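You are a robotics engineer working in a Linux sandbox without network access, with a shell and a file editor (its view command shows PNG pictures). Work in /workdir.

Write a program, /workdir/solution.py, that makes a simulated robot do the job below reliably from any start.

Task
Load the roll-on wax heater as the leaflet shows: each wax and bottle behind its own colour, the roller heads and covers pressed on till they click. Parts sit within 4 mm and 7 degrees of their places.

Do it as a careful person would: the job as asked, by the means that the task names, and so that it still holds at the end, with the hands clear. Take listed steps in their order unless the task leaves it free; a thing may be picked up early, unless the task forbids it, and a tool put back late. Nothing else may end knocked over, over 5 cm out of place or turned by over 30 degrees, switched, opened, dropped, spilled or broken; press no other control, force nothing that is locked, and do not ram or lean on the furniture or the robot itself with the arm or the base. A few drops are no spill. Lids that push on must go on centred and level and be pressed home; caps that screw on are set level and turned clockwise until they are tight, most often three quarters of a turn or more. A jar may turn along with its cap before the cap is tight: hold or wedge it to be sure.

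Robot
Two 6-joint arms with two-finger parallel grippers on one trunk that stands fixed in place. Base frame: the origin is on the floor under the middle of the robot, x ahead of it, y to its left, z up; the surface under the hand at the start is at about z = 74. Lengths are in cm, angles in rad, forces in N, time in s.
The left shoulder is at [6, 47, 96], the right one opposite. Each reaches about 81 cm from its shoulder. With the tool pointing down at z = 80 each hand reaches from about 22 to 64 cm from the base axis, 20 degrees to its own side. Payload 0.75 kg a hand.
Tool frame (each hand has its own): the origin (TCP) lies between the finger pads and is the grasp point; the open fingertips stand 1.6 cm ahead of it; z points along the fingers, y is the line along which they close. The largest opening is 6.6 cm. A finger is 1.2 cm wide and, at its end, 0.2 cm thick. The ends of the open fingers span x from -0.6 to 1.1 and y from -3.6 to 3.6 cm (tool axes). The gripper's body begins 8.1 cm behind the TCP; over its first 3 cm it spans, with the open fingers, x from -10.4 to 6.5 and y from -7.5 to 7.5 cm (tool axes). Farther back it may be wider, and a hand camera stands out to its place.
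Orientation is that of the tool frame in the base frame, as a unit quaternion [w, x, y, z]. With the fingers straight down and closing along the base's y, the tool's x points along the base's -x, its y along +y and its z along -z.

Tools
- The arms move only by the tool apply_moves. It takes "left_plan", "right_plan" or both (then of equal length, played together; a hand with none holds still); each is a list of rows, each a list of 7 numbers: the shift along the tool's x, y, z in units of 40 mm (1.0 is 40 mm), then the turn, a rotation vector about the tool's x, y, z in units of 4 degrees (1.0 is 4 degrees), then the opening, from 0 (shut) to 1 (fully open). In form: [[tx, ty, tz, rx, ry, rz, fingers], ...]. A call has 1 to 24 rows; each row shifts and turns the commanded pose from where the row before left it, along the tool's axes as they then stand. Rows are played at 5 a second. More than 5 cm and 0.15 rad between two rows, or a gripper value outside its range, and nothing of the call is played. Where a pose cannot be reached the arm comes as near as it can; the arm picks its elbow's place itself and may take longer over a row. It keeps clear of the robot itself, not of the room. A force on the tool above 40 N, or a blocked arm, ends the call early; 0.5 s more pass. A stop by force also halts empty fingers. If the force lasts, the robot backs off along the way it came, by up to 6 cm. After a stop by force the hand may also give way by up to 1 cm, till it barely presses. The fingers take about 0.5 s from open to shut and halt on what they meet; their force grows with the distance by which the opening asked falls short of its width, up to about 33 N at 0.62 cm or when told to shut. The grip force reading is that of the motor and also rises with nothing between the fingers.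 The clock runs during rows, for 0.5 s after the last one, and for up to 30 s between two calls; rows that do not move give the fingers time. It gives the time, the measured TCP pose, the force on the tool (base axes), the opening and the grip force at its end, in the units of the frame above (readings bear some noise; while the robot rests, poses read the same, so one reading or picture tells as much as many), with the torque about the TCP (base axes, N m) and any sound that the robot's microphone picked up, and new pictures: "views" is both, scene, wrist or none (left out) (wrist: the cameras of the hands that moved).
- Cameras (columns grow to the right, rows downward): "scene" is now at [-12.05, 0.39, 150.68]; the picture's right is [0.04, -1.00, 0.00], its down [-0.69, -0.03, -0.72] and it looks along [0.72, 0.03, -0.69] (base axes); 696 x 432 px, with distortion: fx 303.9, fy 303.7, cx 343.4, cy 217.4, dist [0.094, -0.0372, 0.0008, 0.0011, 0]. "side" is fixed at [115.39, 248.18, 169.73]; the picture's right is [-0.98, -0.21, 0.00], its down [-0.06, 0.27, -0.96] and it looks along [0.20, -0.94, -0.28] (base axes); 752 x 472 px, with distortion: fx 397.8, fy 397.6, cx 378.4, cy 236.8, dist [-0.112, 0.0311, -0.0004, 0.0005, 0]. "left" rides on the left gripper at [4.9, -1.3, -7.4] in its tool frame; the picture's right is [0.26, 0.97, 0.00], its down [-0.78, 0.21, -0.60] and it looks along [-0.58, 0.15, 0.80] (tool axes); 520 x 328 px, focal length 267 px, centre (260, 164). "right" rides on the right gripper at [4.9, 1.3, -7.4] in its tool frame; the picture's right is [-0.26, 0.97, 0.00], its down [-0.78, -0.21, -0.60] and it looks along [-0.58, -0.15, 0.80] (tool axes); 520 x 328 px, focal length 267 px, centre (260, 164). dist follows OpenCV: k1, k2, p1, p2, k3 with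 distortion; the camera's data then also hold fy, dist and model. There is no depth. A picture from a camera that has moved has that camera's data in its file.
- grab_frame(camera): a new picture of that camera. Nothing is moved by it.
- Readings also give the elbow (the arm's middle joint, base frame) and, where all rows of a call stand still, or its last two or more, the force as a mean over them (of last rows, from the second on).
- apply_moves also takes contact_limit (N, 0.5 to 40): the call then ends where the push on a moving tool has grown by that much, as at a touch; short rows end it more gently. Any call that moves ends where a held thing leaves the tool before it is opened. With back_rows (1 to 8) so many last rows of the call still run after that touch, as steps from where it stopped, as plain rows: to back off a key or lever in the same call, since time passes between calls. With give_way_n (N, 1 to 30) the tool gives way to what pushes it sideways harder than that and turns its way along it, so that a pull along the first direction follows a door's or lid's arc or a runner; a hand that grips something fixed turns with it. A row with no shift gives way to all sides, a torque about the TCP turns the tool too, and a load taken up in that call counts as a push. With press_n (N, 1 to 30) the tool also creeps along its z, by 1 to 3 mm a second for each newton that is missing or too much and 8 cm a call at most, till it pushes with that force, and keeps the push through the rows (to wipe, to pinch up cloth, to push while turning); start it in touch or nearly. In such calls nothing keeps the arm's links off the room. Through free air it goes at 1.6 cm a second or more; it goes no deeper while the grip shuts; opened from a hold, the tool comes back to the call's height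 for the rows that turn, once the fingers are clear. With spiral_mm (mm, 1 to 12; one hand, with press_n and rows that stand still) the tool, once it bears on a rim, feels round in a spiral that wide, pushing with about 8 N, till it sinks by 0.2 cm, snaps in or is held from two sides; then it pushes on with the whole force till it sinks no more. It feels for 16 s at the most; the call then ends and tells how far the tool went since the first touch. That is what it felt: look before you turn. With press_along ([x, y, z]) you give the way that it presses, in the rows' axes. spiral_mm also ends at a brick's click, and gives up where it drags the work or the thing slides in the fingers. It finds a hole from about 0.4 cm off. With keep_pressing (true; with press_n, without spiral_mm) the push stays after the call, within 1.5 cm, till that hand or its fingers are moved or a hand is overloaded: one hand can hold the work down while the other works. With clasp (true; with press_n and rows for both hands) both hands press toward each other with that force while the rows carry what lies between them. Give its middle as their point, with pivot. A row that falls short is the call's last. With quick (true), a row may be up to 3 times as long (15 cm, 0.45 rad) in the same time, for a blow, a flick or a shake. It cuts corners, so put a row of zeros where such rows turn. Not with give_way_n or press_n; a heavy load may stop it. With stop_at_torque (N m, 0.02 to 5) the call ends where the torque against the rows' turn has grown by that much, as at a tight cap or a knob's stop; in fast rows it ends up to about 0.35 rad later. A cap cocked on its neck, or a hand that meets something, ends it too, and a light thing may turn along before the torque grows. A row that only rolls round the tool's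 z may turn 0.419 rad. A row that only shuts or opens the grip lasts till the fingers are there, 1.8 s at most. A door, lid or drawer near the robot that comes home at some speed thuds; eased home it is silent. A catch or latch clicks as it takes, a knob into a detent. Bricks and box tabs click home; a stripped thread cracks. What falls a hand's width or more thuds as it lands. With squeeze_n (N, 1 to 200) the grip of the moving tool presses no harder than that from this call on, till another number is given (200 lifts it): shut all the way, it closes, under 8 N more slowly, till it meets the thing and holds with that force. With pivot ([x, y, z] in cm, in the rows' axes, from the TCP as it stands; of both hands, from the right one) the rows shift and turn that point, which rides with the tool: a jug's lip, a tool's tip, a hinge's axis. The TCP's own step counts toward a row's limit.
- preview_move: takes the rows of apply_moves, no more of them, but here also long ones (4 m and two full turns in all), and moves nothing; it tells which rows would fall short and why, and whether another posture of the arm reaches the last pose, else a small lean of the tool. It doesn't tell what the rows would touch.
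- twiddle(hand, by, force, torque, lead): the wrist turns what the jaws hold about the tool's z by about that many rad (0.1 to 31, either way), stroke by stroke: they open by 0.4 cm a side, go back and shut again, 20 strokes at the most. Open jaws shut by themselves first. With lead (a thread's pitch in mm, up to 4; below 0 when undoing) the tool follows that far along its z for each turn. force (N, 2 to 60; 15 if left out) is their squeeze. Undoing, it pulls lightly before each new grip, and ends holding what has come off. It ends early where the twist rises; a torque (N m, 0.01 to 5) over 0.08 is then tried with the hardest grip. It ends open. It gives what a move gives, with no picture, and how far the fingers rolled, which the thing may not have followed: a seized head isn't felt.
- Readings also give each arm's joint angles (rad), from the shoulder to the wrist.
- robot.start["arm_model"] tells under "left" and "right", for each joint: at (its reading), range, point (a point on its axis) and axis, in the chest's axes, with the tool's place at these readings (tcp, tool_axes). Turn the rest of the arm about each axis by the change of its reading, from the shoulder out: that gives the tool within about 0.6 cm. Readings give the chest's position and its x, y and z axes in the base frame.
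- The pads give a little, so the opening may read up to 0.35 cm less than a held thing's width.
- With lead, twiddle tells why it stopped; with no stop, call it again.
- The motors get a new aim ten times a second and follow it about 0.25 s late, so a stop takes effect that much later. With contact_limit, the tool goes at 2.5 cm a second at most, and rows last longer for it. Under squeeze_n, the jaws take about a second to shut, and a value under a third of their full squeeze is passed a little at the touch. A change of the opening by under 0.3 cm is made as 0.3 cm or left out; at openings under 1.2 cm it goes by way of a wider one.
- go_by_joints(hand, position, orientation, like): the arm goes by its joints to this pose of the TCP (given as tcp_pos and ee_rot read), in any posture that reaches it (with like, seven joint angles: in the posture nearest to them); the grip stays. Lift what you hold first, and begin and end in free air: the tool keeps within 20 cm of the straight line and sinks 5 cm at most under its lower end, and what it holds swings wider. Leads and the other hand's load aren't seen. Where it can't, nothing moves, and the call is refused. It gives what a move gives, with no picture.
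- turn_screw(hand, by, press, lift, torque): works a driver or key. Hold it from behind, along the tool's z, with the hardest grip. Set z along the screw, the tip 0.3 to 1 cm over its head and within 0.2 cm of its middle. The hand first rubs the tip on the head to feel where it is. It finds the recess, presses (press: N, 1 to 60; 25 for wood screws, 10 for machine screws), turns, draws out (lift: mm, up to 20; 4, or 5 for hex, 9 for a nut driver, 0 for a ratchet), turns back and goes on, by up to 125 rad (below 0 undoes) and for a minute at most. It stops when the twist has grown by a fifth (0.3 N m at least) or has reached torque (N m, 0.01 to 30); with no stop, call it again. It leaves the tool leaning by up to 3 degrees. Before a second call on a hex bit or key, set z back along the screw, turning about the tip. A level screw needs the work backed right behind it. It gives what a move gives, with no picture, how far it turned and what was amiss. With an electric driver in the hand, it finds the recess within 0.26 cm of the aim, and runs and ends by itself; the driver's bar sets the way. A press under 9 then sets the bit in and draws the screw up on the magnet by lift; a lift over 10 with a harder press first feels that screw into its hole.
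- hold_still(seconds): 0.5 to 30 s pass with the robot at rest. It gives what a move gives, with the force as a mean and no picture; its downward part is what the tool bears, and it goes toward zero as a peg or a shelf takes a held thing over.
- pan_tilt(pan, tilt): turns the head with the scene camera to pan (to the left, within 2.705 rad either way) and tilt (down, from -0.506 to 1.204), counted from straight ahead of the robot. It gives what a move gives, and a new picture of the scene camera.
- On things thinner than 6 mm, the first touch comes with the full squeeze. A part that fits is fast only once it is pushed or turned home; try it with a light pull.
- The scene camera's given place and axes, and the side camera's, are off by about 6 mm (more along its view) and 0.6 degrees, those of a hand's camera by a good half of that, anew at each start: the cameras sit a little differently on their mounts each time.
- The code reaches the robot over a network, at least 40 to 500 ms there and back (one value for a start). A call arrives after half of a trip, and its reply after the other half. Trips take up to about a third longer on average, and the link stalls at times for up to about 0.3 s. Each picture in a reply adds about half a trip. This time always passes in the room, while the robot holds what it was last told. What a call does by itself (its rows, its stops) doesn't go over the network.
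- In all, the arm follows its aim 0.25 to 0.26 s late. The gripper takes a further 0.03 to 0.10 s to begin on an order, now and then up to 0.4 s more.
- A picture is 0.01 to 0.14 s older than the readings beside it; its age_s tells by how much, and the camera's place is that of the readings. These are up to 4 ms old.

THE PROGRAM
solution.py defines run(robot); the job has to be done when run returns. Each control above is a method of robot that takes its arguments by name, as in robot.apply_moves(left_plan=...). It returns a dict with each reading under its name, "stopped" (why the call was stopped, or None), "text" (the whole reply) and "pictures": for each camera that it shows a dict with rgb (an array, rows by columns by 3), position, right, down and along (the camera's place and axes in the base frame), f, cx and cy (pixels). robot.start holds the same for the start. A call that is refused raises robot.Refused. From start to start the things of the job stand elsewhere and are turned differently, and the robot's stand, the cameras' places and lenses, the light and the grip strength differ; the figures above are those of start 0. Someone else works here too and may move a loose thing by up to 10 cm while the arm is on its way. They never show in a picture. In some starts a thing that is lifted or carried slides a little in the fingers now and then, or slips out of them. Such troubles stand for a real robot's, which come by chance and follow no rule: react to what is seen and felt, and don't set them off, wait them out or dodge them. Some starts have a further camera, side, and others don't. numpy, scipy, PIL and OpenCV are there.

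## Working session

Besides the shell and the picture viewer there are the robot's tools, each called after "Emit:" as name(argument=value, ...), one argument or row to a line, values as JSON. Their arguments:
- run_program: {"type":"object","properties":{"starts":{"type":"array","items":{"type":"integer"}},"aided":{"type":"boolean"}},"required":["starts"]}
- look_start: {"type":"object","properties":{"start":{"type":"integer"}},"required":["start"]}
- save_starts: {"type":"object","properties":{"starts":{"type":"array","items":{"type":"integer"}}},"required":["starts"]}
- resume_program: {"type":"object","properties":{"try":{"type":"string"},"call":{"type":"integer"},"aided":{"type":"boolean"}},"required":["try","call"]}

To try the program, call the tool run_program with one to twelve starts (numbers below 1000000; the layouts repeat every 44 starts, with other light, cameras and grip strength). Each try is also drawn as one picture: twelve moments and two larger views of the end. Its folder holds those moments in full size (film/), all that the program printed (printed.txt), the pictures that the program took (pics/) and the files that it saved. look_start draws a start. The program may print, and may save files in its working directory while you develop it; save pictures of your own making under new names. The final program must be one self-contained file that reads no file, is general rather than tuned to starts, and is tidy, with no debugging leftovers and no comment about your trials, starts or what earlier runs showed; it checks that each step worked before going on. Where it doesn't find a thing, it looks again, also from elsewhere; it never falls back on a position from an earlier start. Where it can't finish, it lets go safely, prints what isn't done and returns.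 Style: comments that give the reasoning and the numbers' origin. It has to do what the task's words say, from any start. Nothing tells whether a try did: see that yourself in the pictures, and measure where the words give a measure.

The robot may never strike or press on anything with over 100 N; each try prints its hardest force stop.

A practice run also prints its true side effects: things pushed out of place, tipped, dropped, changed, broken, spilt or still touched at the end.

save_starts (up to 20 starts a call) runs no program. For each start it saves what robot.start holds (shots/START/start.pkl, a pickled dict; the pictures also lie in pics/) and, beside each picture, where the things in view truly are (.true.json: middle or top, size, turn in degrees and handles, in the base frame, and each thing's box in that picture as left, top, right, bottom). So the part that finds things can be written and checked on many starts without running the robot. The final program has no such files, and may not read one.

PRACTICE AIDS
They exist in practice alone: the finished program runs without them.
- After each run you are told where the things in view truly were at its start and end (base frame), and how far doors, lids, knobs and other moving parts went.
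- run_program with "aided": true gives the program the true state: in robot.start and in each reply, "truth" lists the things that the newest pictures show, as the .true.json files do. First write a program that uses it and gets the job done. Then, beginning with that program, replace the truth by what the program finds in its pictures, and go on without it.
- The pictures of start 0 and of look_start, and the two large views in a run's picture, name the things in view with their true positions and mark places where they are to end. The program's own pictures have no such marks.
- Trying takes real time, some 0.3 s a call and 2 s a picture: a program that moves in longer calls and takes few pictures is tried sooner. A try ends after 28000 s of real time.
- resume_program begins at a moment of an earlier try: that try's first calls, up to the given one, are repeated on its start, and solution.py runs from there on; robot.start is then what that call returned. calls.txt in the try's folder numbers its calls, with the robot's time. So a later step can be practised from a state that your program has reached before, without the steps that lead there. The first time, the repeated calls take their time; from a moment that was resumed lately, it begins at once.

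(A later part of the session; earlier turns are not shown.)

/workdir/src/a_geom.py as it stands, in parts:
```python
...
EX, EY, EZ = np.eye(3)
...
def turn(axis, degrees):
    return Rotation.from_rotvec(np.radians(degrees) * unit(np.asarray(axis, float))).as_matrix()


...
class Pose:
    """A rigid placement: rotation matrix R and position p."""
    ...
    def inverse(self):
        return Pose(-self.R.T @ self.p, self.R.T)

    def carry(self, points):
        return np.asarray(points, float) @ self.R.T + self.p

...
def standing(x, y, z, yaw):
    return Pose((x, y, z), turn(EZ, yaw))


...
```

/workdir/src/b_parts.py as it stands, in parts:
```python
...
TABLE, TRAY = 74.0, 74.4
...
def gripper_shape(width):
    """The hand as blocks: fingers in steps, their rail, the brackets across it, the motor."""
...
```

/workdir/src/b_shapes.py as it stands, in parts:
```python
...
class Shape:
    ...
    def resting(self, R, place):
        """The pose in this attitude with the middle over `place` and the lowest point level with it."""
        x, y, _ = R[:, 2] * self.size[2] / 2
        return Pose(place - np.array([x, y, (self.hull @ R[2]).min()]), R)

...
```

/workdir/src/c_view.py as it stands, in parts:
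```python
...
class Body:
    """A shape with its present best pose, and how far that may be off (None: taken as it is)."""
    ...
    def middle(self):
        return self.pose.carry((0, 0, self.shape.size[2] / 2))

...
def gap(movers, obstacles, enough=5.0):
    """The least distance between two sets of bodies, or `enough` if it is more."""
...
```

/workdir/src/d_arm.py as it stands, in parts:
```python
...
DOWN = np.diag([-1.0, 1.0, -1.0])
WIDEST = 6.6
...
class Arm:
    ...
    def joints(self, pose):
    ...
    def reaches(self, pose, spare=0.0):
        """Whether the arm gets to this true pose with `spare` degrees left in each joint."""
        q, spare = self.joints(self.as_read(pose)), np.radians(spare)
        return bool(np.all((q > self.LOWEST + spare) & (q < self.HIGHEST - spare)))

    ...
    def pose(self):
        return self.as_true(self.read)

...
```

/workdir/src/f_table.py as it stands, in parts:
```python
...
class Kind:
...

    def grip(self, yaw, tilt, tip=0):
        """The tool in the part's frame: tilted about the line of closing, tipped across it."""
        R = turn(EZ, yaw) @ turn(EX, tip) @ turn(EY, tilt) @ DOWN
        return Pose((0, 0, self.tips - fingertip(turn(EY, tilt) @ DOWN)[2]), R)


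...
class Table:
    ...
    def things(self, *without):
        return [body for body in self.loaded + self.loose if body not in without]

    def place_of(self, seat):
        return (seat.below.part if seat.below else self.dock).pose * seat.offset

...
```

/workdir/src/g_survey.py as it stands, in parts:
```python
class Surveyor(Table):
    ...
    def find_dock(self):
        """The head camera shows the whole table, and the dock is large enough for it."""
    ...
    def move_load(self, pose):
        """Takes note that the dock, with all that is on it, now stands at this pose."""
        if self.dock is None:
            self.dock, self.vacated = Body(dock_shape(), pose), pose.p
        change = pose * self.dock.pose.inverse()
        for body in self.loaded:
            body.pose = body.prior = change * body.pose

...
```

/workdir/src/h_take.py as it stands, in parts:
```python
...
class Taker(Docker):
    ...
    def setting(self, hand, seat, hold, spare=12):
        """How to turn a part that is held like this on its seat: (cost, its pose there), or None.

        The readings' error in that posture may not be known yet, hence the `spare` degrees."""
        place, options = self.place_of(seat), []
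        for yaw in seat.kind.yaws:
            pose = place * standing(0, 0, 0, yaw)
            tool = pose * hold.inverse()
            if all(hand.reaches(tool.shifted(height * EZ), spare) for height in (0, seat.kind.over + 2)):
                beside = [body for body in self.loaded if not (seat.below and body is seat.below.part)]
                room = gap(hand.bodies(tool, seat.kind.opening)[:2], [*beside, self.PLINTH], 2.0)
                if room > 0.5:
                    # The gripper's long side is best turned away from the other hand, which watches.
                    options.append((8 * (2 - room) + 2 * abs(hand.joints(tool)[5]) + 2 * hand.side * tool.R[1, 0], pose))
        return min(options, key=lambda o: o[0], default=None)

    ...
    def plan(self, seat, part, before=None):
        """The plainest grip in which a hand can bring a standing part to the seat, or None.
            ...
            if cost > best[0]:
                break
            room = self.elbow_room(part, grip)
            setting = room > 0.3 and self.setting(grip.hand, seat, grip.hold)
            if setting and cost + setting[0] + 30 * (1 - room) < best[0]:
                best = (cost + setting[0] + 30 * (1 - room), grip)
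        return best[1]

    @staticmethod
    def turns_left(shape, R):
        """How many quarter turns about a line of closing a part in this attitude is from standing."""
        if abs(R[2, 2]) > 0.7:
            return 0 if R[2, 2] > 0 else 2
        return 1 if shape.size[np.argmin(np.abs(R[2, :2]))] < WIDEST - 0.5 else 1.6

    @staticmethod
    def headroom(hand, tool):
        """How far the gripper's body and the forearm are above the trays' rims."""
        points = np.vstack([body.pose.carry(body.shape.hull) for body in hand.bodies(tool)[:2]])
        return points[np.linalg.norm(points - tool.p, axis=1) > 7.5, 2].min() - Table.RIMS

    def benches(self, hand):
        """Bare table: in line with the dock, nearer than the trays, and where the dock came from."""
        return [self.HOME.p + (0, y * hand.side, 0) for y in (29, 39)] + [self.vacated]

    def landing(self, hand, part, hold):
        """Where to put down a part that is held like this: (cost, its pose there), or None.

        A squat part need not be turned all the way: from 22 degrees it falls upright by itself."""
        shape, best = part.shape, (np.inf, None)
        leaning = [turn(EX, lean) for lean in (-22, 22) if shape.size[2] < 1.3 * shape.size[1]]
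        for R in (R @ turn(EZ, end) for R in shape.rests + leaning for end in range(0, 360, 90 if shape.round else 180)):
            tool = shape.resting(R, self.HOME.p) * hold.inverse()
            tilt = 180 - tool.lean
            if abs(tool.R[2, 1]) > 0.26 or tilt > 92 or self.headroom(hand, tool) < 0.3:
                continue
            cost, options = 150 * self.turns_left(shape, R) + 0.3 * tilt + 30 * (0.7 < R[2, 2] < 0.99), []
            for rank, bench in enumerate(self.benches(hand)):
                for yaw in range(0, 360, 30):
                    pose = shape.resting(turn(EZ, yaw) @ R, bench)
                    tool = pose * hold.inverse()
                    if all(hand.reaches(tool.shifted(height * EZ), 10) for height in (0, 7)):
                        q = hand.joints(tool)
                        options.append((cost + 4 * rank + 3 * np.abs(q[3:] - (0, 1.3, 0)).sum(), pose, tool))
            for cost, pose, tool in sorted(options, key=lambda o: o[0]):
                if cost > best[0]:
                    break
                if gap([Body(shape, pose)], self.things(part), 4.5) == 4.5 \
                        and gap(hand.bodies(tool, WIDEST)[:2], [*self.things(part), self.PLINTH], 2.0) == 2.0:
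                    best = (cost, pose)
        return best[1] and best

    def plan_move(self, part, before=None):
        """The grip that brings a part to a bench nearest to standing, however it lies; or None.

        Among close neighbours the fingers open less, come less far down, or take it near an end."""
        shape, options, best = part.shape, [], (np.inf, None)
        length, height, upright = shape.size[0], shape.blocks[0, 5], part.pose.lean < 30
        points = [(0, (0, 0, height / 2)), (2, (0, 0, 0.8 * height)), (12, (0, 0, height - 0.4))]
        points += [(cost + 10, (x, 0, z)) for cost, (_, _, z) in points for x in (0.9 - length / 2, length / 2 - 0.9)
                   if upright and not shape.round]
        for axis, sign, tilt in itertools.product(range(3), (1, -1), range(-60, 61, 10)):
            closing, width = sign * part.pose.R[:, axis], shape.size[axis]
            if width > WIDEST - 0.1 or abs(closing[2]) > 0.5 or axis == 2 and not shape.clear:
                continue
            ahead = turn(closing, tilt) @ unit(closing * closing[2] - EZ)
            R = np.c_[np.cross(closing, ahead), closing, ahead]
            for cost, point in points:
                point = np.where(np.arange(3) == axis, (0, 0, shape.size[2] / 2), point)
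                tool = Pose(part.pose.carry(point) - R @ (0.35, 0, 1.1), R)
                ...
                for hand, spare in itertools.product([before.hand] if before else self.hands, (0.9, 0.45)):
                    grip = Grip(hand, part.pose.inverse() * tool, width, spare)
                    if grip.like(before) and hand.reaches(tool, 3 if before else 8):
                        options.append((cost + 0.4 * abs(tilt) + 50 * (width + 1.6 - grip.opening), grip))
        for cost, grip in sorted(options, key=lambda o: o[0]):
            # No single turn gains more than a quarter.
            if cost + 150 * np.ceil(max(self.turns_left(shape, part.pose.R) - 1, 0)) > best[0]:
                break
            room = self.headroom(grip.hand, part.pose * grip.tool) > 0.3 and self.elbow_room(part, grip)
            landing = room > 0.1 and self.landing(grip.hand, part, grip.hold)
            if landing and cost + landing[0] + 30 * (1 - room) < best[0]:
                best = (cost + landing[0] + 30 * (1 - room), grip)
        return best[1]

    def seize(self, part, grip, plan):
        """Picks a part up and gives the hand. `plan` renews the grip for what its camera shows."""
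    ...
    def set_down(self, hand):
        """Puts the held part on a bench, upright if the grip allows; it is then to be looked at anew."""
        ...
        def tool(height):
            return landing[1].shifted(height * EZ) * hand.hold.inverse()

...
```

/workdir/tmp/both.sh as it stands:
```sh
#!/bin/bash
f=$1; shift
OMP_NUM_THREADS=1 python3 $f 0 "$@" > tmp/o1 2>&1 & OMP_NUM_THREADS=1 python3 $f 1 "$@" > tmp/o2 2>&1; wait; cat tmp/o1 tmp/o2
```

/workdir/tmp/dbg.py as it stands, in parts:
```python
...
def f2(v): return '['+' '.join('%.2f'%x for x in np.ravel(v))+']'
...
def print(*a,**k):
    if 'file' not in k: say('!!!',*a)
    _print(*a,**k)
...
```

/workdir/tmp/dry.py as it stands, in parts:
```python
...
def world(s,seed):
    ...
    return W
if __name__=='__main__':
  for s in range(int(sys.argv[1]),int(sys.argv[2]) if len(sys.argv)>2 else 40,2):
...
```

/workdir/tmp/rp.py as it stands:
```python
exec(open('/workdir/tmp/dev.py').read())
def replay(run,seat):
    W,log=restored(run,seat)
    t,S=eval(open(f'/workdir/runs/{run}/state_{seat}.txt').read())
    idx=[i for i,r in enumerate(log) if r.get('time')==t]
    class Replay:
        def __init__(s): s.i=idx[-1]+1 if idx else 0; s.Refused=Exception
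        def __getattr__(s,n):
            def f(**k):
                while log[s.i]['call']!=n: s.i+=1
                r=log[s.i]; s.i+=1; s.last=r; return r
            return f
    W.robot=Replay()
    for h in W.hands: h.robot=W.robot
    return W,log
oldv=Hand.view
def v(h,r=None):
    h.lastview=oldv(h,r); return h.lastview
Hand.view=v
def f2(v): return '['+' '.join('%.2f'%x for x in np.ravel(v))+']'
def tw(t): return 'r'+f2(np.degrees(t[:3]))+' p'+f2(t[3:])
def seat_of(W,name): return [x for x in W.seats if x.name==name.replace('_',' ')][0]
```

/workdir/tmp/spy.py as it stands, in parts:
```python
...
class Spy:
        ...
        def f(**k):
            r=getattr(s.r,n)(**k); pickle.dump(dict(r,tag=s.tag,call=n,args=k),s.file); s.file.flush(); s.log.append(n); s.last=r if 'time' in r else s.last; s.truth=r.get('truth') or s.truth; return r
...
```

```bash
cd /workdir && python3 - <<'EOF'
def sub(f,a,b,n=1):
    s=open(f'src/{f}.py').read(); assert s.count(a)>=1,(f,a); open(f'src/{f}.py','w').write(s.replace(a,b) if n==0 else s.replace(a,b,n))
sub('h_take','for height in (0, seat.kind.over + 2)):','for height in (0, max(seat.kind.entry + 3, seat.kind.over + 2))):')
sub('f_table','    def grip(self, yaw','    @lru_cache(maxsize=None)\n    def grip(self, yaw')
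EOF
cat > tmp/t51.py <<'EOF'
src=open('/workdir/tmp/dry.py').read(); exec(src[:src.index("if __name__")])
half=int(sys.argv[1]); rng=np.random.default_rng(half)
for n in range(int(sys.argv[2])):
    s=rng.integers(40); W=world(s,n); W.find_dock(); W.move_load(W.home)
    k=[0,3,6,9,12][n%5]; seat=W.seats[k]; shape=seat.kind.shape
    for x in W.seats[:k]:
        x.part=Body(x.kind.shape,W.place_of(x)); c=[b for b in W.loose if b.shape is x.kind.shape]
        if c: W.loose.remove(c[0])
    part=[b for b in W.loose if b.shape is shape][0]; side=np.sign(part.pose.p[1])
    ri=rng.integers(1,len(shape.rests))
    while True:
        place=np.array([rng.uniform(25,60),side*rng.uniform(0,45),TABLE]); part.pose=shape.resting(turn(EZ,rng.uniform(0,360))@shape.rests[ri],place)
        if gap([part],W.things(part)+[W.PLINTH],1)>=1: break
    out=f'{seat.kind.name} rest {ri} at {f2(place[:2])} gap {gap([part],W.things(part)):.1f}:'
    for step in range(5):
        t0=time.time()
        if W.plan(seat,part): out+=' OK'; break
        g=W.plan_move(part); t1=time.time()-t0
        if not g: out+=' NO PLAN'; break
        t=part.pose*g.tool; W.robot.thick=g.width-.1
        try:
            h=W.seize(part,g,partial(W.plan_move,part)); W.set_down(h); part.astray=False
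        except Trouble as e:
            import traceback; out+=f' [{e} @{[f.name for f in traceback.extract_tb(e.__traceback__)][1:]}]'; break
        out+=f' | {h.name[0]} w{g.width} tilt {180-t.lean:.0f}>{180-(part.pose*h.hold.inverse()).lean:.0f} lean {part.pose.lean:.0f} y{part.middle[1]:.0f} {t1:.0f}s'
        if part.pose.lean<30: part.pose=standing(*part.middle[:2],TABLE,part.pose.yaw)
    print(out,flush=True)
EOF
timeout 550 tmp/both.sh tmp/t51.py 20 | sort | cut -c1-230
```

```text
bottle rest 1 at [37.78 4.75] gap 1.4: | l w3.2 tilt 0>0 lean 90 y29 0s | l w3.2 tilt 0>0 lean 90 y29 0s | l w3.2 tilt 0>0 lean 90 y29 1s | l w3.2 tilt 0>0 lean 90 y29 0s | l w3.2 tilt 0>0 lean 90 y29 1s
bottle rest 1 at [39.73 29.92] gap 5.0: | l w3.2 tilt 50>40 lean 0 y29 1s OK
bottle rest 1 at [42.83 22.99] gap 5.0: | l w3.2 tilt 50>40 lean 0 y29 1s OK
bottle rest 1 at [45.80 15.21] gap 5.0: | l w3.2 tilt 50>40 lean 0 y29 1s OK
bottle rest 1 at [47.65 27.69] gap 5.0: | l w3.2 tilt 50>40 lean 0 y29 1s OK
bottle rest 1 at [57.17 37.21] gap 5.0: | l w3.2 tilt 50>40 lean 0 y29 1s OK
bottle rest 1 at [57.62 5.17] gap 5.0: | l w3.2 tilt 50>40 lean 0 y29 0s OK
bottle rest 1 at [59.33 43.27] gap 5.0: | l w3.2 tilt 0>10 lean 90 y29 0s | l w3.2 tilt 10>0 lean 90 y29 0s | l w3.2 tilt 0>0 lean 90 y29 0s | l w3.2 tilt 0>0 lean 90 y29 0s | l w3.2 tilt 0>0 lean 90 y29 0s
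cartridge rest 1 at [41.52 -12.33] gap 5.0: | r w5.0 tilt 40>50 lean 0 y-29 1s OK
cartridge rest 1 at [44.24 -1.24] gap 5.0: | l w5.0 tilt 20>70 lean 0 y29 1s OK
cartridge rest 1 at [46.46 -41.28] gap 1.1: | r w5.0 tilt 50>40 lean 0 y-29 1s OK
cartridge rest 1 at [46.71 -44.78] gap 1.2: | r w5.0 tilt 50>40 lean 0 y-29 1s OK
cartridge rest 1 at [47.12 -36.46] gap 5.0: | r w5.0 tilt 10>0 lean 90 y-29 0s | r w5.0 tilt 10>0 lean 90 y-29 0s [there is no place to put the part down @['set_down']]
cartridge rest 2 at [25.10 -38.58] gap 5.0: | r w2.4 tilt 40>50 lean 0 y-29 0s OK
cartridge rest 2 at [38.61 -6.08] gap 3.0: | r w2.4 tilt 50>50 lean 0 y-29 1s OK
cartridge rest 2 at [52.55 -10.77] gap 5.0: NO PLAN
cover rest 1 at [34.18 33.77] gap 5.0: | l w5.85 tilt 50>40 lean 90 y29 1s | l w3.8 tilt 20>0 lean 90 y29 1s | l w3.8 tilt 40>50 lean 0 y29 0s OK
cover rest 1 at [35.45 30.24] gap 5.0: | l w6.4 tilt 20>70 lean 0 y4 2s OK
cover rest 1 at [37.52 25.72] gap 5.0: | l w6.4 tilt 20>20 lean 90 y29 2s | l w6.4 tilt 30>30 lean 90 y29 2s | l w5.85 tilt 50>40 lean 90 y29 2s | l w3.8 tilt 50>40 lean 0 y29 1s OK
cover rest 1 at [39.51 33.05] gap 5.0: | l w5.85 tilt 50>40 lean 90 y29 1s | l w3.8 tilt 50>40 lean 0 y29 1s OK
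cover rest 1 at [39.79 1.27] gap 3.0: | l w5.85 tilt 10>0 lean 90 y29 1s | l w5.85 tilt 10>50 lean 90 y-2 2s | r w3.8 tilt 40>50 lean 0 y-29 1s OK
cover rest 1 at [49.43 5.79] gap 5.0: | l w5.85 tilt 10>10 lean 90 y29 0s | l w5.85 tilt 40>50 lean 90 y4 2s | l w3.8 tilt 20>20 lean 90 y29 1s | l w3.8 tilt 0>0 lean 90 y29 2s | l w3.8 tilt 0>0 lean 90 y29 2s
cover rest 2 at [39.80 26.53] gap 5.0: | l w3.8 tilt 20>70 lean 0 y5 1s OK
cover rest 2 at [45.75 11.70] gap 5.0: | l w3.8 tilt 0>0 lean 90 y29 2s | l w3.8 tilt 40>50 lean 0 y29 0s OK
hand piece rest 1 at [31.71 36.11] gap 5.0: | l w6.4 tilt 20>70 lean 0 y4 0s OK
hand piece rest 1 at [43.06 5.21] gap 5.0: [there is no place to put the part down @['set_down']]
hand piece rest 1 at [54.09 2.82] gap 5.0: | r w6.4 tilt 40>50 lean 0 y-29 0s OK
hand piece rest 2 at [50.53 24.46] gap 5.0: [a pose is beyond the left arm's reach @['seize', 'settle', 'go']]
hand piece rest 2 at [58.27 6.49] gap 5.0: | l w3.8 tilt 30>30 lean 90 y29 0s | l w3.8 tilt 0>0 lean 90 y29 0s | l w3.8 tilt 0>0 lean 90 y29 1s | l w3.8 tilt 0>0 lean 90 y29 1s | l w3.8 tilt 0>0 lean 90 y29 1s
hand piece rest 2 at [59.33 30.85] gap 5.0: | l w3.8 tilt 40>50 lean 0 y29 1s OK
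hand piece rest 3 at [32.95 28.04] gap 5.0: | l w3.8 tilt 50>40 lean 90 y29 1s | l w3.8 tilt 0>0 lean 90 y29 0s | l w3.8 tilt 0>0 lean 90 y29 0s | l w3.8 tilt 0>0 lean 90 y29 0s | l w3.8 tilt 0>0 lean 90 y29 1s
hand piece rest 3 at [40.41 42.96] gap 2.6: | l w6.4 tilt 60>30 lean 90 y29 3s | l w6.4 tilt 20>10 lean 90 y29 1s | l w6.4 tilt 20>10 lean 90 y29 0s | l w6.4 tilt 20>70 lean 0 y2 0s OK
roller head rest 1 at [51.52 -22.38] gap 2.4: | r w5.0 tilt 10>10 lean 111 y-29 2s | r w5.0 tilt 10>0 lean 111 y-29 1s | r w5.0 tilt 0>0 lean 111 y-29 1s | r w5.0 tilt 0>0 lean 111 y-29 1s | r w5.0 tilt 0>0 lean 111 y-29 1s
roller head rest 1 at [52.87 -10.38] gap 5.0: NO PLAN
roller head rest 2 at [32.53 -28.77] gap 5.0: | r w2.4 tilt 0>0 lean 90 y-29 2s | r w2.4 tilt 0>0 lean 90 y-29 1s | r w2.4 tilt 0>0 lean 90 y-29 1s | r w2.4 tilt 0>0 lean 90 y-29 1s | r w2.4 tilt 0>0 lean 90 y-29 1s
roller head rest 2 at [36.54 -35.48] gap 5.0: | r w2.4 tilt 60>30 lean 0 y-29 1s OK
roller head rest 3 at [31.15 -38.84] gap 5.0: | r w5.0 tilt 30>34 lean 111 y-29 1s | r w5.0 tilt 10>0 lean 111 y-29 1s | r w5.0 tilt 0>0 lean 111 y-29 1s | r w5.0 tilt 0>0 lean 111 y-29 1s | r w5.0 tilt 0>0 lean 111 y-29 1s
roller head rest 3 at [31.87 -44.83] gap 5.0: | r w5.0 tilt 30>34 lean 111 y-29 1s | r w5.0 tilt 0>10 lean 111 y-29 1s | r w5.0 tilt 0>0 lean 111 y-29 1s | r w5.0 tilt 0>0 lean 111 y-29 1s | r w5.0 tilt 0>0 lean 111 y-29 1s
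roller head rest 3 at [35.86 -21.86] gap 3.7: | r w5.0 tilt 40>34 lean 111 y-29 1s | r w5.0 tilt 10>10 lean 111 y-29 1s [there is no place to put the part down @['set_down']]
roller head rest 3 at [41.08 -2.81] gap 5.0: | l w5.0 tilt 30>34 lean 111 y29 1s [there is no place to put the part down @['set_down']]
```

```bash
cd /workdir && python3 - <<'EOF'
def sub(f,a,b,n=1):
    s=open(f'src/{f}.py').read(); assert s.count(a)>=1,(f,a); open(f'src/{f}.py','w').write(s.replace(a,b) if n==0 else s.replace(a,b,n))
s=open('src/h_take.py').read()
a=s.index('    @staticmethod\n    def headroom'); b=s.index('    def benches')
s=s[:a]+'''    def headroom(self, tool):
        """How far the gripper's body, which begins 8.1 cm behind the TCP, is above the trays' rims."""
        points = gripper_shape(WIDEST).hull
        return tool.carry(points[points[:, 2] < -8])[:, 2].min() - self.RIMS

'''+s[b:]
s=s.replace('self.headroom(hand, tool)','self.headroom(tool)').replace('self.headroom(grip.hand, part.pose * grip.tool)','self.headroom(part.pose * grip.tool)')
s=s.replace('from 22 degrees','from 28 degrees').replace('(-22, 22)','(-28, 28)').replace('range(-60, 61, 10)','range(-60, 61, 6)').replace('(0.7 < R[2, 2] < 0.99)','(0.7 < R[2, 2] < 0.99) + 10 * max(2 - self.headroom(tool), 0)')
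open('src/h_take.py','w').write(s)
EOF
cat > tmp/t52.py <<'EOF'
src=open('/workdir/tmp/dry.py').read(); exec(src[:src.index("if __name__")])
half=int(sys.argv[1])
W=world(0,0); W.find_dock(); W.move_load(W.home); W.loose=[]; h=W.hands[1]; W.hands=[h]; W.vacated=np.array([50,0,74.])
for k,ri in [(6,1),(6,2),(3,1),(0,2)][half::2]:
    shape=W.seats[k].kind.shape
    for bench in [(28,-29),(28,-39),(38,-24),(48,0)]:
        out=''; to=np.degrees(np.arctan2(h.shoulder[1]-bench[1],h.shoulder[0]-bench[0]))
        for rel in range(-180,180,30):
            p=shape.rests[ri]; a=np.degrees(np.arctan2(p[1,2],p[0,2]))
            part=Body(shape,shape.resting(turn(EZ,to+rel-a)@p,np.r_[bench,TABLE])); g=W.plan_move(part)
            l=g and W.landing(h,part,g.hold); out+=f' {l[0]:3.0f}' if l and l[1].lean<40 else '   .'
        print(W.seats[k].kind.name[:9],ri,bench,out,flush=True)
EOF
timeout 550 tmp/both.sh tmp/t52.py
```

```text
roller he 1 (28, -29)    .   .   .   .   .   .   .   .   .  44   .   .
roller he 1 (28, -39)    .   .   .   .   .   .   .   .   .   .   .   .
roller he 1 (38, -24)    .   .  40   .   .   .   .   .  40  40  40   .
roller he 1 (48, 0)    .   .   .   .   .  40   .  40   .   .   .   .
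cartridge 1 (28, -29)   27  39  17  60   .   .   .   .  18  14  17  27
cartridge 1 (28, -39)   27  27  22  38   .   .   .   .  22  18  22  27
cartridge 1 (38, -24)   27  27  14  18  18  17   .  17  14  14  14  27
cartridge 1 (48, 0)    .   .   .   .   .  14  24  14   .   .   .   .
roller he 2 (28, -29)    .   .   .   .   .   .   .   .   .   .   .   .
roller he 2 (28, -39)    .   .   .   .   .   .   .   .   .   .   .   .
roller he 2 (38, -24)    .   .  10   .   .   .   .   .  10  10  10   .
roller he 2 (48, 0)    .   .   .   .   .  10   .  10   .   .   .   .
hand piec 2 (28, -29)   25  27  13  37   .   .   .   .  16  13  13  25
hand piec 2 (28, -39)   25  25  20  27   .   .   .   .  20  16  20  25
hand piec 2 (38, -24)   25  25  13  13  13  13   .  13  13  13  13  25
hand piec 2 (48, 0)    .   .   .   .   .  13   .  13   .   .   .   .
```

```bash
cd /workdir && python3 - <<'EOF'
def sub(f,a,b,n=1):
    s=open(f'src/{f}.py').read(); assert s.count(a)>=1,(f,a); open(f'src/{f}.py','w').write(s.replace(a,b) if n==0 else s.replace(a,b,n))
sub('h_take','''                        q = hand.joints(tool)
                        options.append((cost + 4 * rank + 3 * np.abs(q[3:] - (0, 1.3, 0)).sum(), pose, tool))
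''','''                        # To stand it up later, the hand has to come from over its top end, camera down.
                        later = turn(EZ, np.degrees(np.arctan2(*pose.R[1::-1, 2]))) @ turn(EY, 52) @ turn(EZ, 180) @ DOWN
                        handy = pose.lean < 45 or hand.reaches(Pose(bench + 2 * EZ, later), 16)
                        bend = np.abs(hand.joints(tool)[3:] - (0, 1.3, 0)).sum()
                        options.append((cost + 4 * rank + 3 * bend + 50 * (not handy), pose, tool))
''')
EOF
python3 -c "
exec(open('tmp/dev.py').read())
print(turn(EY,52)@turn(EZ,180)@DOWN)"; timeout 550 tmp/both.sh tmp/t51.py 30 | sort | cut -c1-200 | sed 's/ gap//; s/tilt //g; s/lean /L/g'
```

```text
[[ 0.62 -0.   -0.79]
 [-0.   -1.    0.  ]
 [-0.79  0.   -0.62]]
bottle rest 1 at [33.12 37.86] 5.0: | l w3.2 42>36 L0 y29 1s OK
bottle rest 1 at [37.78 4.75] 1.4: | l w3.2 0>0 L90 y29 1s | l w3.2 0>0 L90 y29 1s | l w3.2 0>0 L90 y29 1s | l w3.2 0>0 L90 y29 1s | l w3.2 0>0 L90 y29
bottle rest 1 at [39.73 29.92] 5.0: | l w3.2 54>36 L0 y29 2s OK
bottle rest 1 at [42.83 22.99] 5.0: | l w3.2 54>36 L0 y29 1s OK
bottle rest 1 at [45.80 15.21] 5.0: | l w3.2 42>36 L0 y29 2s OK
bottle rest 1 at [47.65 27.69] 5.0: | l w3.2 54>36 L0 y29 2s OK
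bottle rest 1 at [53.34 25.22] 5.0: | l w3.2 0>0 L90 y29 2s | l w3.2 0>0 L90 y29 1s | l w3.2 42>36 L0 y29 1s OK
bottle rest 1 at [57.17 37.21] 5.0: | l w3.2 54>36 L0 y29 1s OK
bottle rest 1 at [57.59 1.82] 5.0: NO PLAN
bottle rest 1 at [57.62 5.17] 5.0: | l w3.2 42>36 L0 y29 0s OK
bottle rest 1 at [59.33 43.27] 5.0: | l w3.2 0>6 L90 y29 0s | l w3.2 6>0 L90 y29 1s | l w3.2 0>0 L90 y29 1s | l w3.2 0>0 L90 y29 1s | l w3.2 0>0 L90 y2
bottle rest 1 at [59.97 11.80] 5.0: NO PLAN
cartridge rest 1 at [41.52 -12.33] 5.0: | r w5.0 48>42 L0 y-29 2s OK
cartridge rest 1 at [44.24 -1.24] 5.0: | l w5.0 36>54 L0 y29 1s OK
cartridge rest 1 at [46.46 -41.28] 1.1: | r w5.0 54>36 L0 y-29 2s OK
cartridge rest 1 at [46.71 -44.78] 1.2: | r w5.0 48>42 L0 y-29 1s OK
cartridge rest 1 at [47.12 -36.46] 5.0: | r w5.0 6>0 L90 y-29 0s | r w5.0 6>6 L90 y-29 1s [there is no place to put the part down @['set_down']]
cartridge rest 1 at [54.45 -3.00] 5.0: | r w5.0 30>18 L90 y-29 0s | r w5.0 30>54 L0 y-29 1s OK
cartridge rest 2 at [25.10 -38.58] 5.0: | r w2.4 36>36 L90 y-29 1s | r w2.4 42>48 L0 y-29 1s OK
cartridge rest 2 at [35.33 -34.59] 5.0: | r w2.4 0>0 L90 y-29 1s | r w2.4 0>0 L90 y-29 1s | r w2.4 0>0 L90 y-29 1s | r w2.4 0>0 L90 y-29 1s | r w2.4 0>0 le
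cartridge rest 2 at [38.61 -6.08] 3.0: | r w2.4 48>54 L0 y-29 2s OK
cartridge rest 2 at [42.63 -0.75] 4.4: | r w2.4 0>0 L90 y-29 2s | r w2.4 36>36 L90 y-29 1s | r w2.4 42>48 L0 y-29 1s OK
cartridge rest 2 at [52.55 -10.77] 5.0: NO PLAN
cartridge rest 2 at [58.50 -6.69] 5.0: NO PLAN
cover rest 1 at [34.18 33.77] 5.0: | l w6.4 18>0 L90 y29 3s | l w6.4 42>48 L0 y39 3s OK
cover rest 1 at [35.09 26.38] 4.7: | l w6.4 42>42 L90 y29 4s | l w6.4 18>18 L90 y29 3s | l w6.4 42>72 L0 y2 3s OK
cover rest 1 at [35.45 30.24] 5.0: | l w5.85 30>60 L90 y4 4s | l w3.8 12>6 L90 y29 3s | l w3.8 0>0 L90 y29 4s | l w3.8 0>0 L90 y29 4s | l w3.8 0>0 L90 
cover rest 1 at [37.52 25.72] 5.0: | l w5.85 42>48 L90 y29 4s | l w3.8 42>48 L0 y29 1s OK
cover rest 1 at [39.51 33.05] 5.0: | l w5.85 54>36 L90 y29 3s | l w3.8 48>36 L0 y29 2s OK
cover rest 1 at [39.79 1.27] 3.0: | l w5.85 6>0 L90 y29 2s | l w5.85 6>48 L90 y39 4s | l w3.8 0>0 L90 y29 3s | l w3.8 42>48 L0 y39 1s OK
cover rest 1 at [49.43 5.79] 5.0: | l w5.85 12>6 L90 y29 0s | l w5.85 48>36 L90 y29 3s | l w3.8 24>66 L0 y4 3s OK
cover rest 2 at [29.36 33.01] 5.0: | l w3.8 48>36 L0 y29 2s OK
cover rest 2 at [39.80 26.53] 5.0: | l w3.8 24>66 L0 y5 2s OK
cover rest 2 at [45.75 11.70] 5.0: | l w3.8 0>0 L90 y29 3s | l w3.8 42>48 L0 y29 1s OK
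cover rest 2 at [56.68 0.76] 5.0: | l w3.8 48>36 L0 y29 0s OK
cover rest 2 at [57.32 11.98] 5.0: | l w3.8 54>36 L0 y29 1s OK
hand piece rest 1 at [25.99 32.36] 5.0: | l w6.4 18>72 L0 y2 0s OK
hand piece rest 1 at [31.71 36.11] 5.0: | l w6.4 18>72 L0 y4 0s OK
hand piece rest 1 at [43.06 5.21] 5.0: | l w6.4 6>6 L90 y29 0s | l w6.4 6>0 L90 y29 1s | l w6.4 0>0 L90 y29 1s | l w6.4 0>0 L90 y29 1s | l w6.4 0>0 L90
hand piece rest 1 at [54.09 2.82] 5.0: | r w6.4 36>36 L90 y-29 0s | r w6.4 30>60 L0 y-29 1s OK
hand piece rest 2 at [45.89 41.30] 1.0: | l w3.8 0>0 L90 y29 3s | l w3.8 0>0 L90 y29 1s | l w3.8 0>0 L90 y29 2s | l w3.8 0>0 L90 y29 2s | l w3.8 6>0 L9
hand piece rest 2 at [50.53 24.46] 5.0: [a pose is beyond the left arm's reach @['seize', 'settle', 'go']]
hand piece rest 2 at [58.27 6.49] 5.0: | l w3.8 30>24 L90 y29 0s | l w3.8 0>0 L90 y29 1s | l w3.8 0>0 L90 y29 1s | l w3.8 0>0 L90 y29 1s | l w3.8 0>0 L
hand piece rest 2 at [59.33 30.85] 5.0: | l w3.8 48>42 L0 y29 1s OK
hand piece rest 3 at [32.04 44.47] 3.3: | l w3.8 48>36 L90 y29 4s | l w3.8 36>42 L0 y29 2s OK
hand piece rest 3 at [32.95 28.04] 5.0: | l w3.8 48>42 L90 y29 4s | l w3.8 0>0 L90 y29 1s | l w3.8 0>0 L90 y29 1s | l w3.8 0>0 L90 y29 1s | l w3.8 0>0 lean
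hand piece rest 3 at [40.41 42.96] 2.6: | l w6.4 60>30 L90 y29 5s | l w6.4 18>78 L0 y2 3s OK
hand piece rest 3 at [58.88 0.66] 5.0: NO PLAN
roller head rest 1 at [33.46 -39.97] 5.0: | r w5.0 6>0 L111 y-29 0s | r w5.0 36>47 L28 y-29 1s OK
roller head rest 1 at [51.52 -22.38] 2.4: | r w5.0 6>0 L111 y-29 3s | r w5.0 6>0 L111 y-29 1s | r w5.0 0>0 L111 y-29 1s | r w5.0 0>0 L111 y-29 1s | r w5.0 
roller head rest 1 at [52.87 -10.38] 5.0: NO PLAN
roller head rest 1 at [58.77 -18.07] 4.8: | r w5.0 24>6 L111 y-29 0s | r w5.0 6>6 L111 y-29 1s | r w5.0 0>0 L111 y-29 1s | r w5.0 0>0 L111 y-29 1s | r w5.0 tilt
roller head rest 2 at [32.53 -28.77] 5.0: | r w2.4 54>30 L0 y-29 1s OK
roller head rest 2 at [34.99 -33.67] 5.0: | r w2.4 0>0 L90 y-29 2s | r w2.4 0>0 L90 y-29 1s | r w2.4 0>0 L90 y-29 1s | r w2.4 0>0 L90 y-29 1s | r w2.4 0>0 
roller head rest 2 at [36.54 -35.48] 5.0: | r w2.4 60>30 L0 y-29 2s OK
roller head rest 3 at [31.15 -38.84] 5.0: | r w5.0 36>28 L111 y-29 4s | r w5.0 6>0 L111 y-29 1s | r w5.0 0>0 L111 y-29 1s | r w5.0 0>0 L111 y-29 1s | r w5.0 til
roller head rest 3 at [31.87 -44.83] 5.0: | r w5.0 30>34 L111 y-29 3s | r w5.0 0>6 L111 y-29 2s | r w5.0 6>0 L111 y-29 1s | r w5.0 0>0 L111 y-29 1s | r w5.0 til
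roller head rest 3 at [35.86 -21.86] 3.7: | r w5.0 42>32 L111 y-29 5s | r w5.0 6>6 L111 y-29 1s [there is no place to put the part down @['set_down']]
roller head rest 3 at [41.08 -2.81] 5.0: | l w5.0 24>40 L111 y29 3s [there is no place to put the part down @['set_down']]
roller head rest 3 at [53.78 -21.60] 3.2: | r w2.4 54>36 L90 y-29 3s | r w2.4 0>0 L90 y-29 1s | r w2.4 0>0 L90 y-29 1s | r w2.4 0>0 L90 y-29 1s | r w2.4 0>
```

```bash
cd /workdir && cat > tmp/t53.py <<'EOF'
src=open('/workdir/tmp/dry.py').read(); exec(src[:src.index("if __name__")])
W=world(0,0); h=W.hands[1]; print(h.hand,h.upper,h.fore,h.shoulder)
for bench in [(28,-29),(28,-39),(31,-27),(38,-24),(40,-12),(40,-2),(48,0),(48,-30)]:
    to=np.degrees(np.arctan2(h.shoulder[1]-bench[1],h.shoulder[0]-bench[0])); out=''
    for rel in range(-180,180,20):
        later=turn(EZ,to+rel)@turn(EY,52)@turn(EZ,180)@DOWN; q=h.joints(Pose(np.r_[bench,76],later))
        m=np.degrees(np.minimum(q-h.LOWEST,h.HIGHEST-q)); out+=f' {m.min():3.0f}:{m.argmin()}' if m.min()>0 else '     .'
    print(bench,out)
EOF
python3 tmp/t53.py
```

```text
19.982287156379275 30.587347057239207 29.998986649552016 [  6.   -47.    95.99]
(28, -29)      .     .   2:5   6:5   8:5   5:5     .     .     .     .     .     .     .   5:5   8:5   6:5   2:5     .
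(28, -39)      .     .     .   2:5   2:5     .     .   3:2     .     .     .   3:2     .     .   2:5   2:5     .     .
(31, -27)      .     .   5:5  10:5  12:5  10:5   3:5     .     .     .     .     .   3:5  10:5  12:5  10:5   5:5     .
(38, -24)      .   1:5   8:1  13:1  19:1  21:5  16:5   5:5     .     .     .   5:5  16:5  21:5  19:1  13:1   8:1   1:5
(40, -12)      .     .     .     .   6:1  14:1  21:1  21:4   7:5     .   7:5  21:4  21:1  14:1   6:1     .     .     .
(40, -2)      .     .     .     .     .   1:1  12:1  18:1   6:4     .   6:4  18:1  12:1   1:1     .     .     .     .
(48, 0)      .     .     .     .     .     .     .   9:1   1:4     .   1:4   9:1     .     .     .     .     .     .
(48, -30)      .     .     .   4:1  12:1  19:1  24:1  16:5   2:5     .   2:5  16:5  24:1  19:1  12:1   4:1     .     .
```

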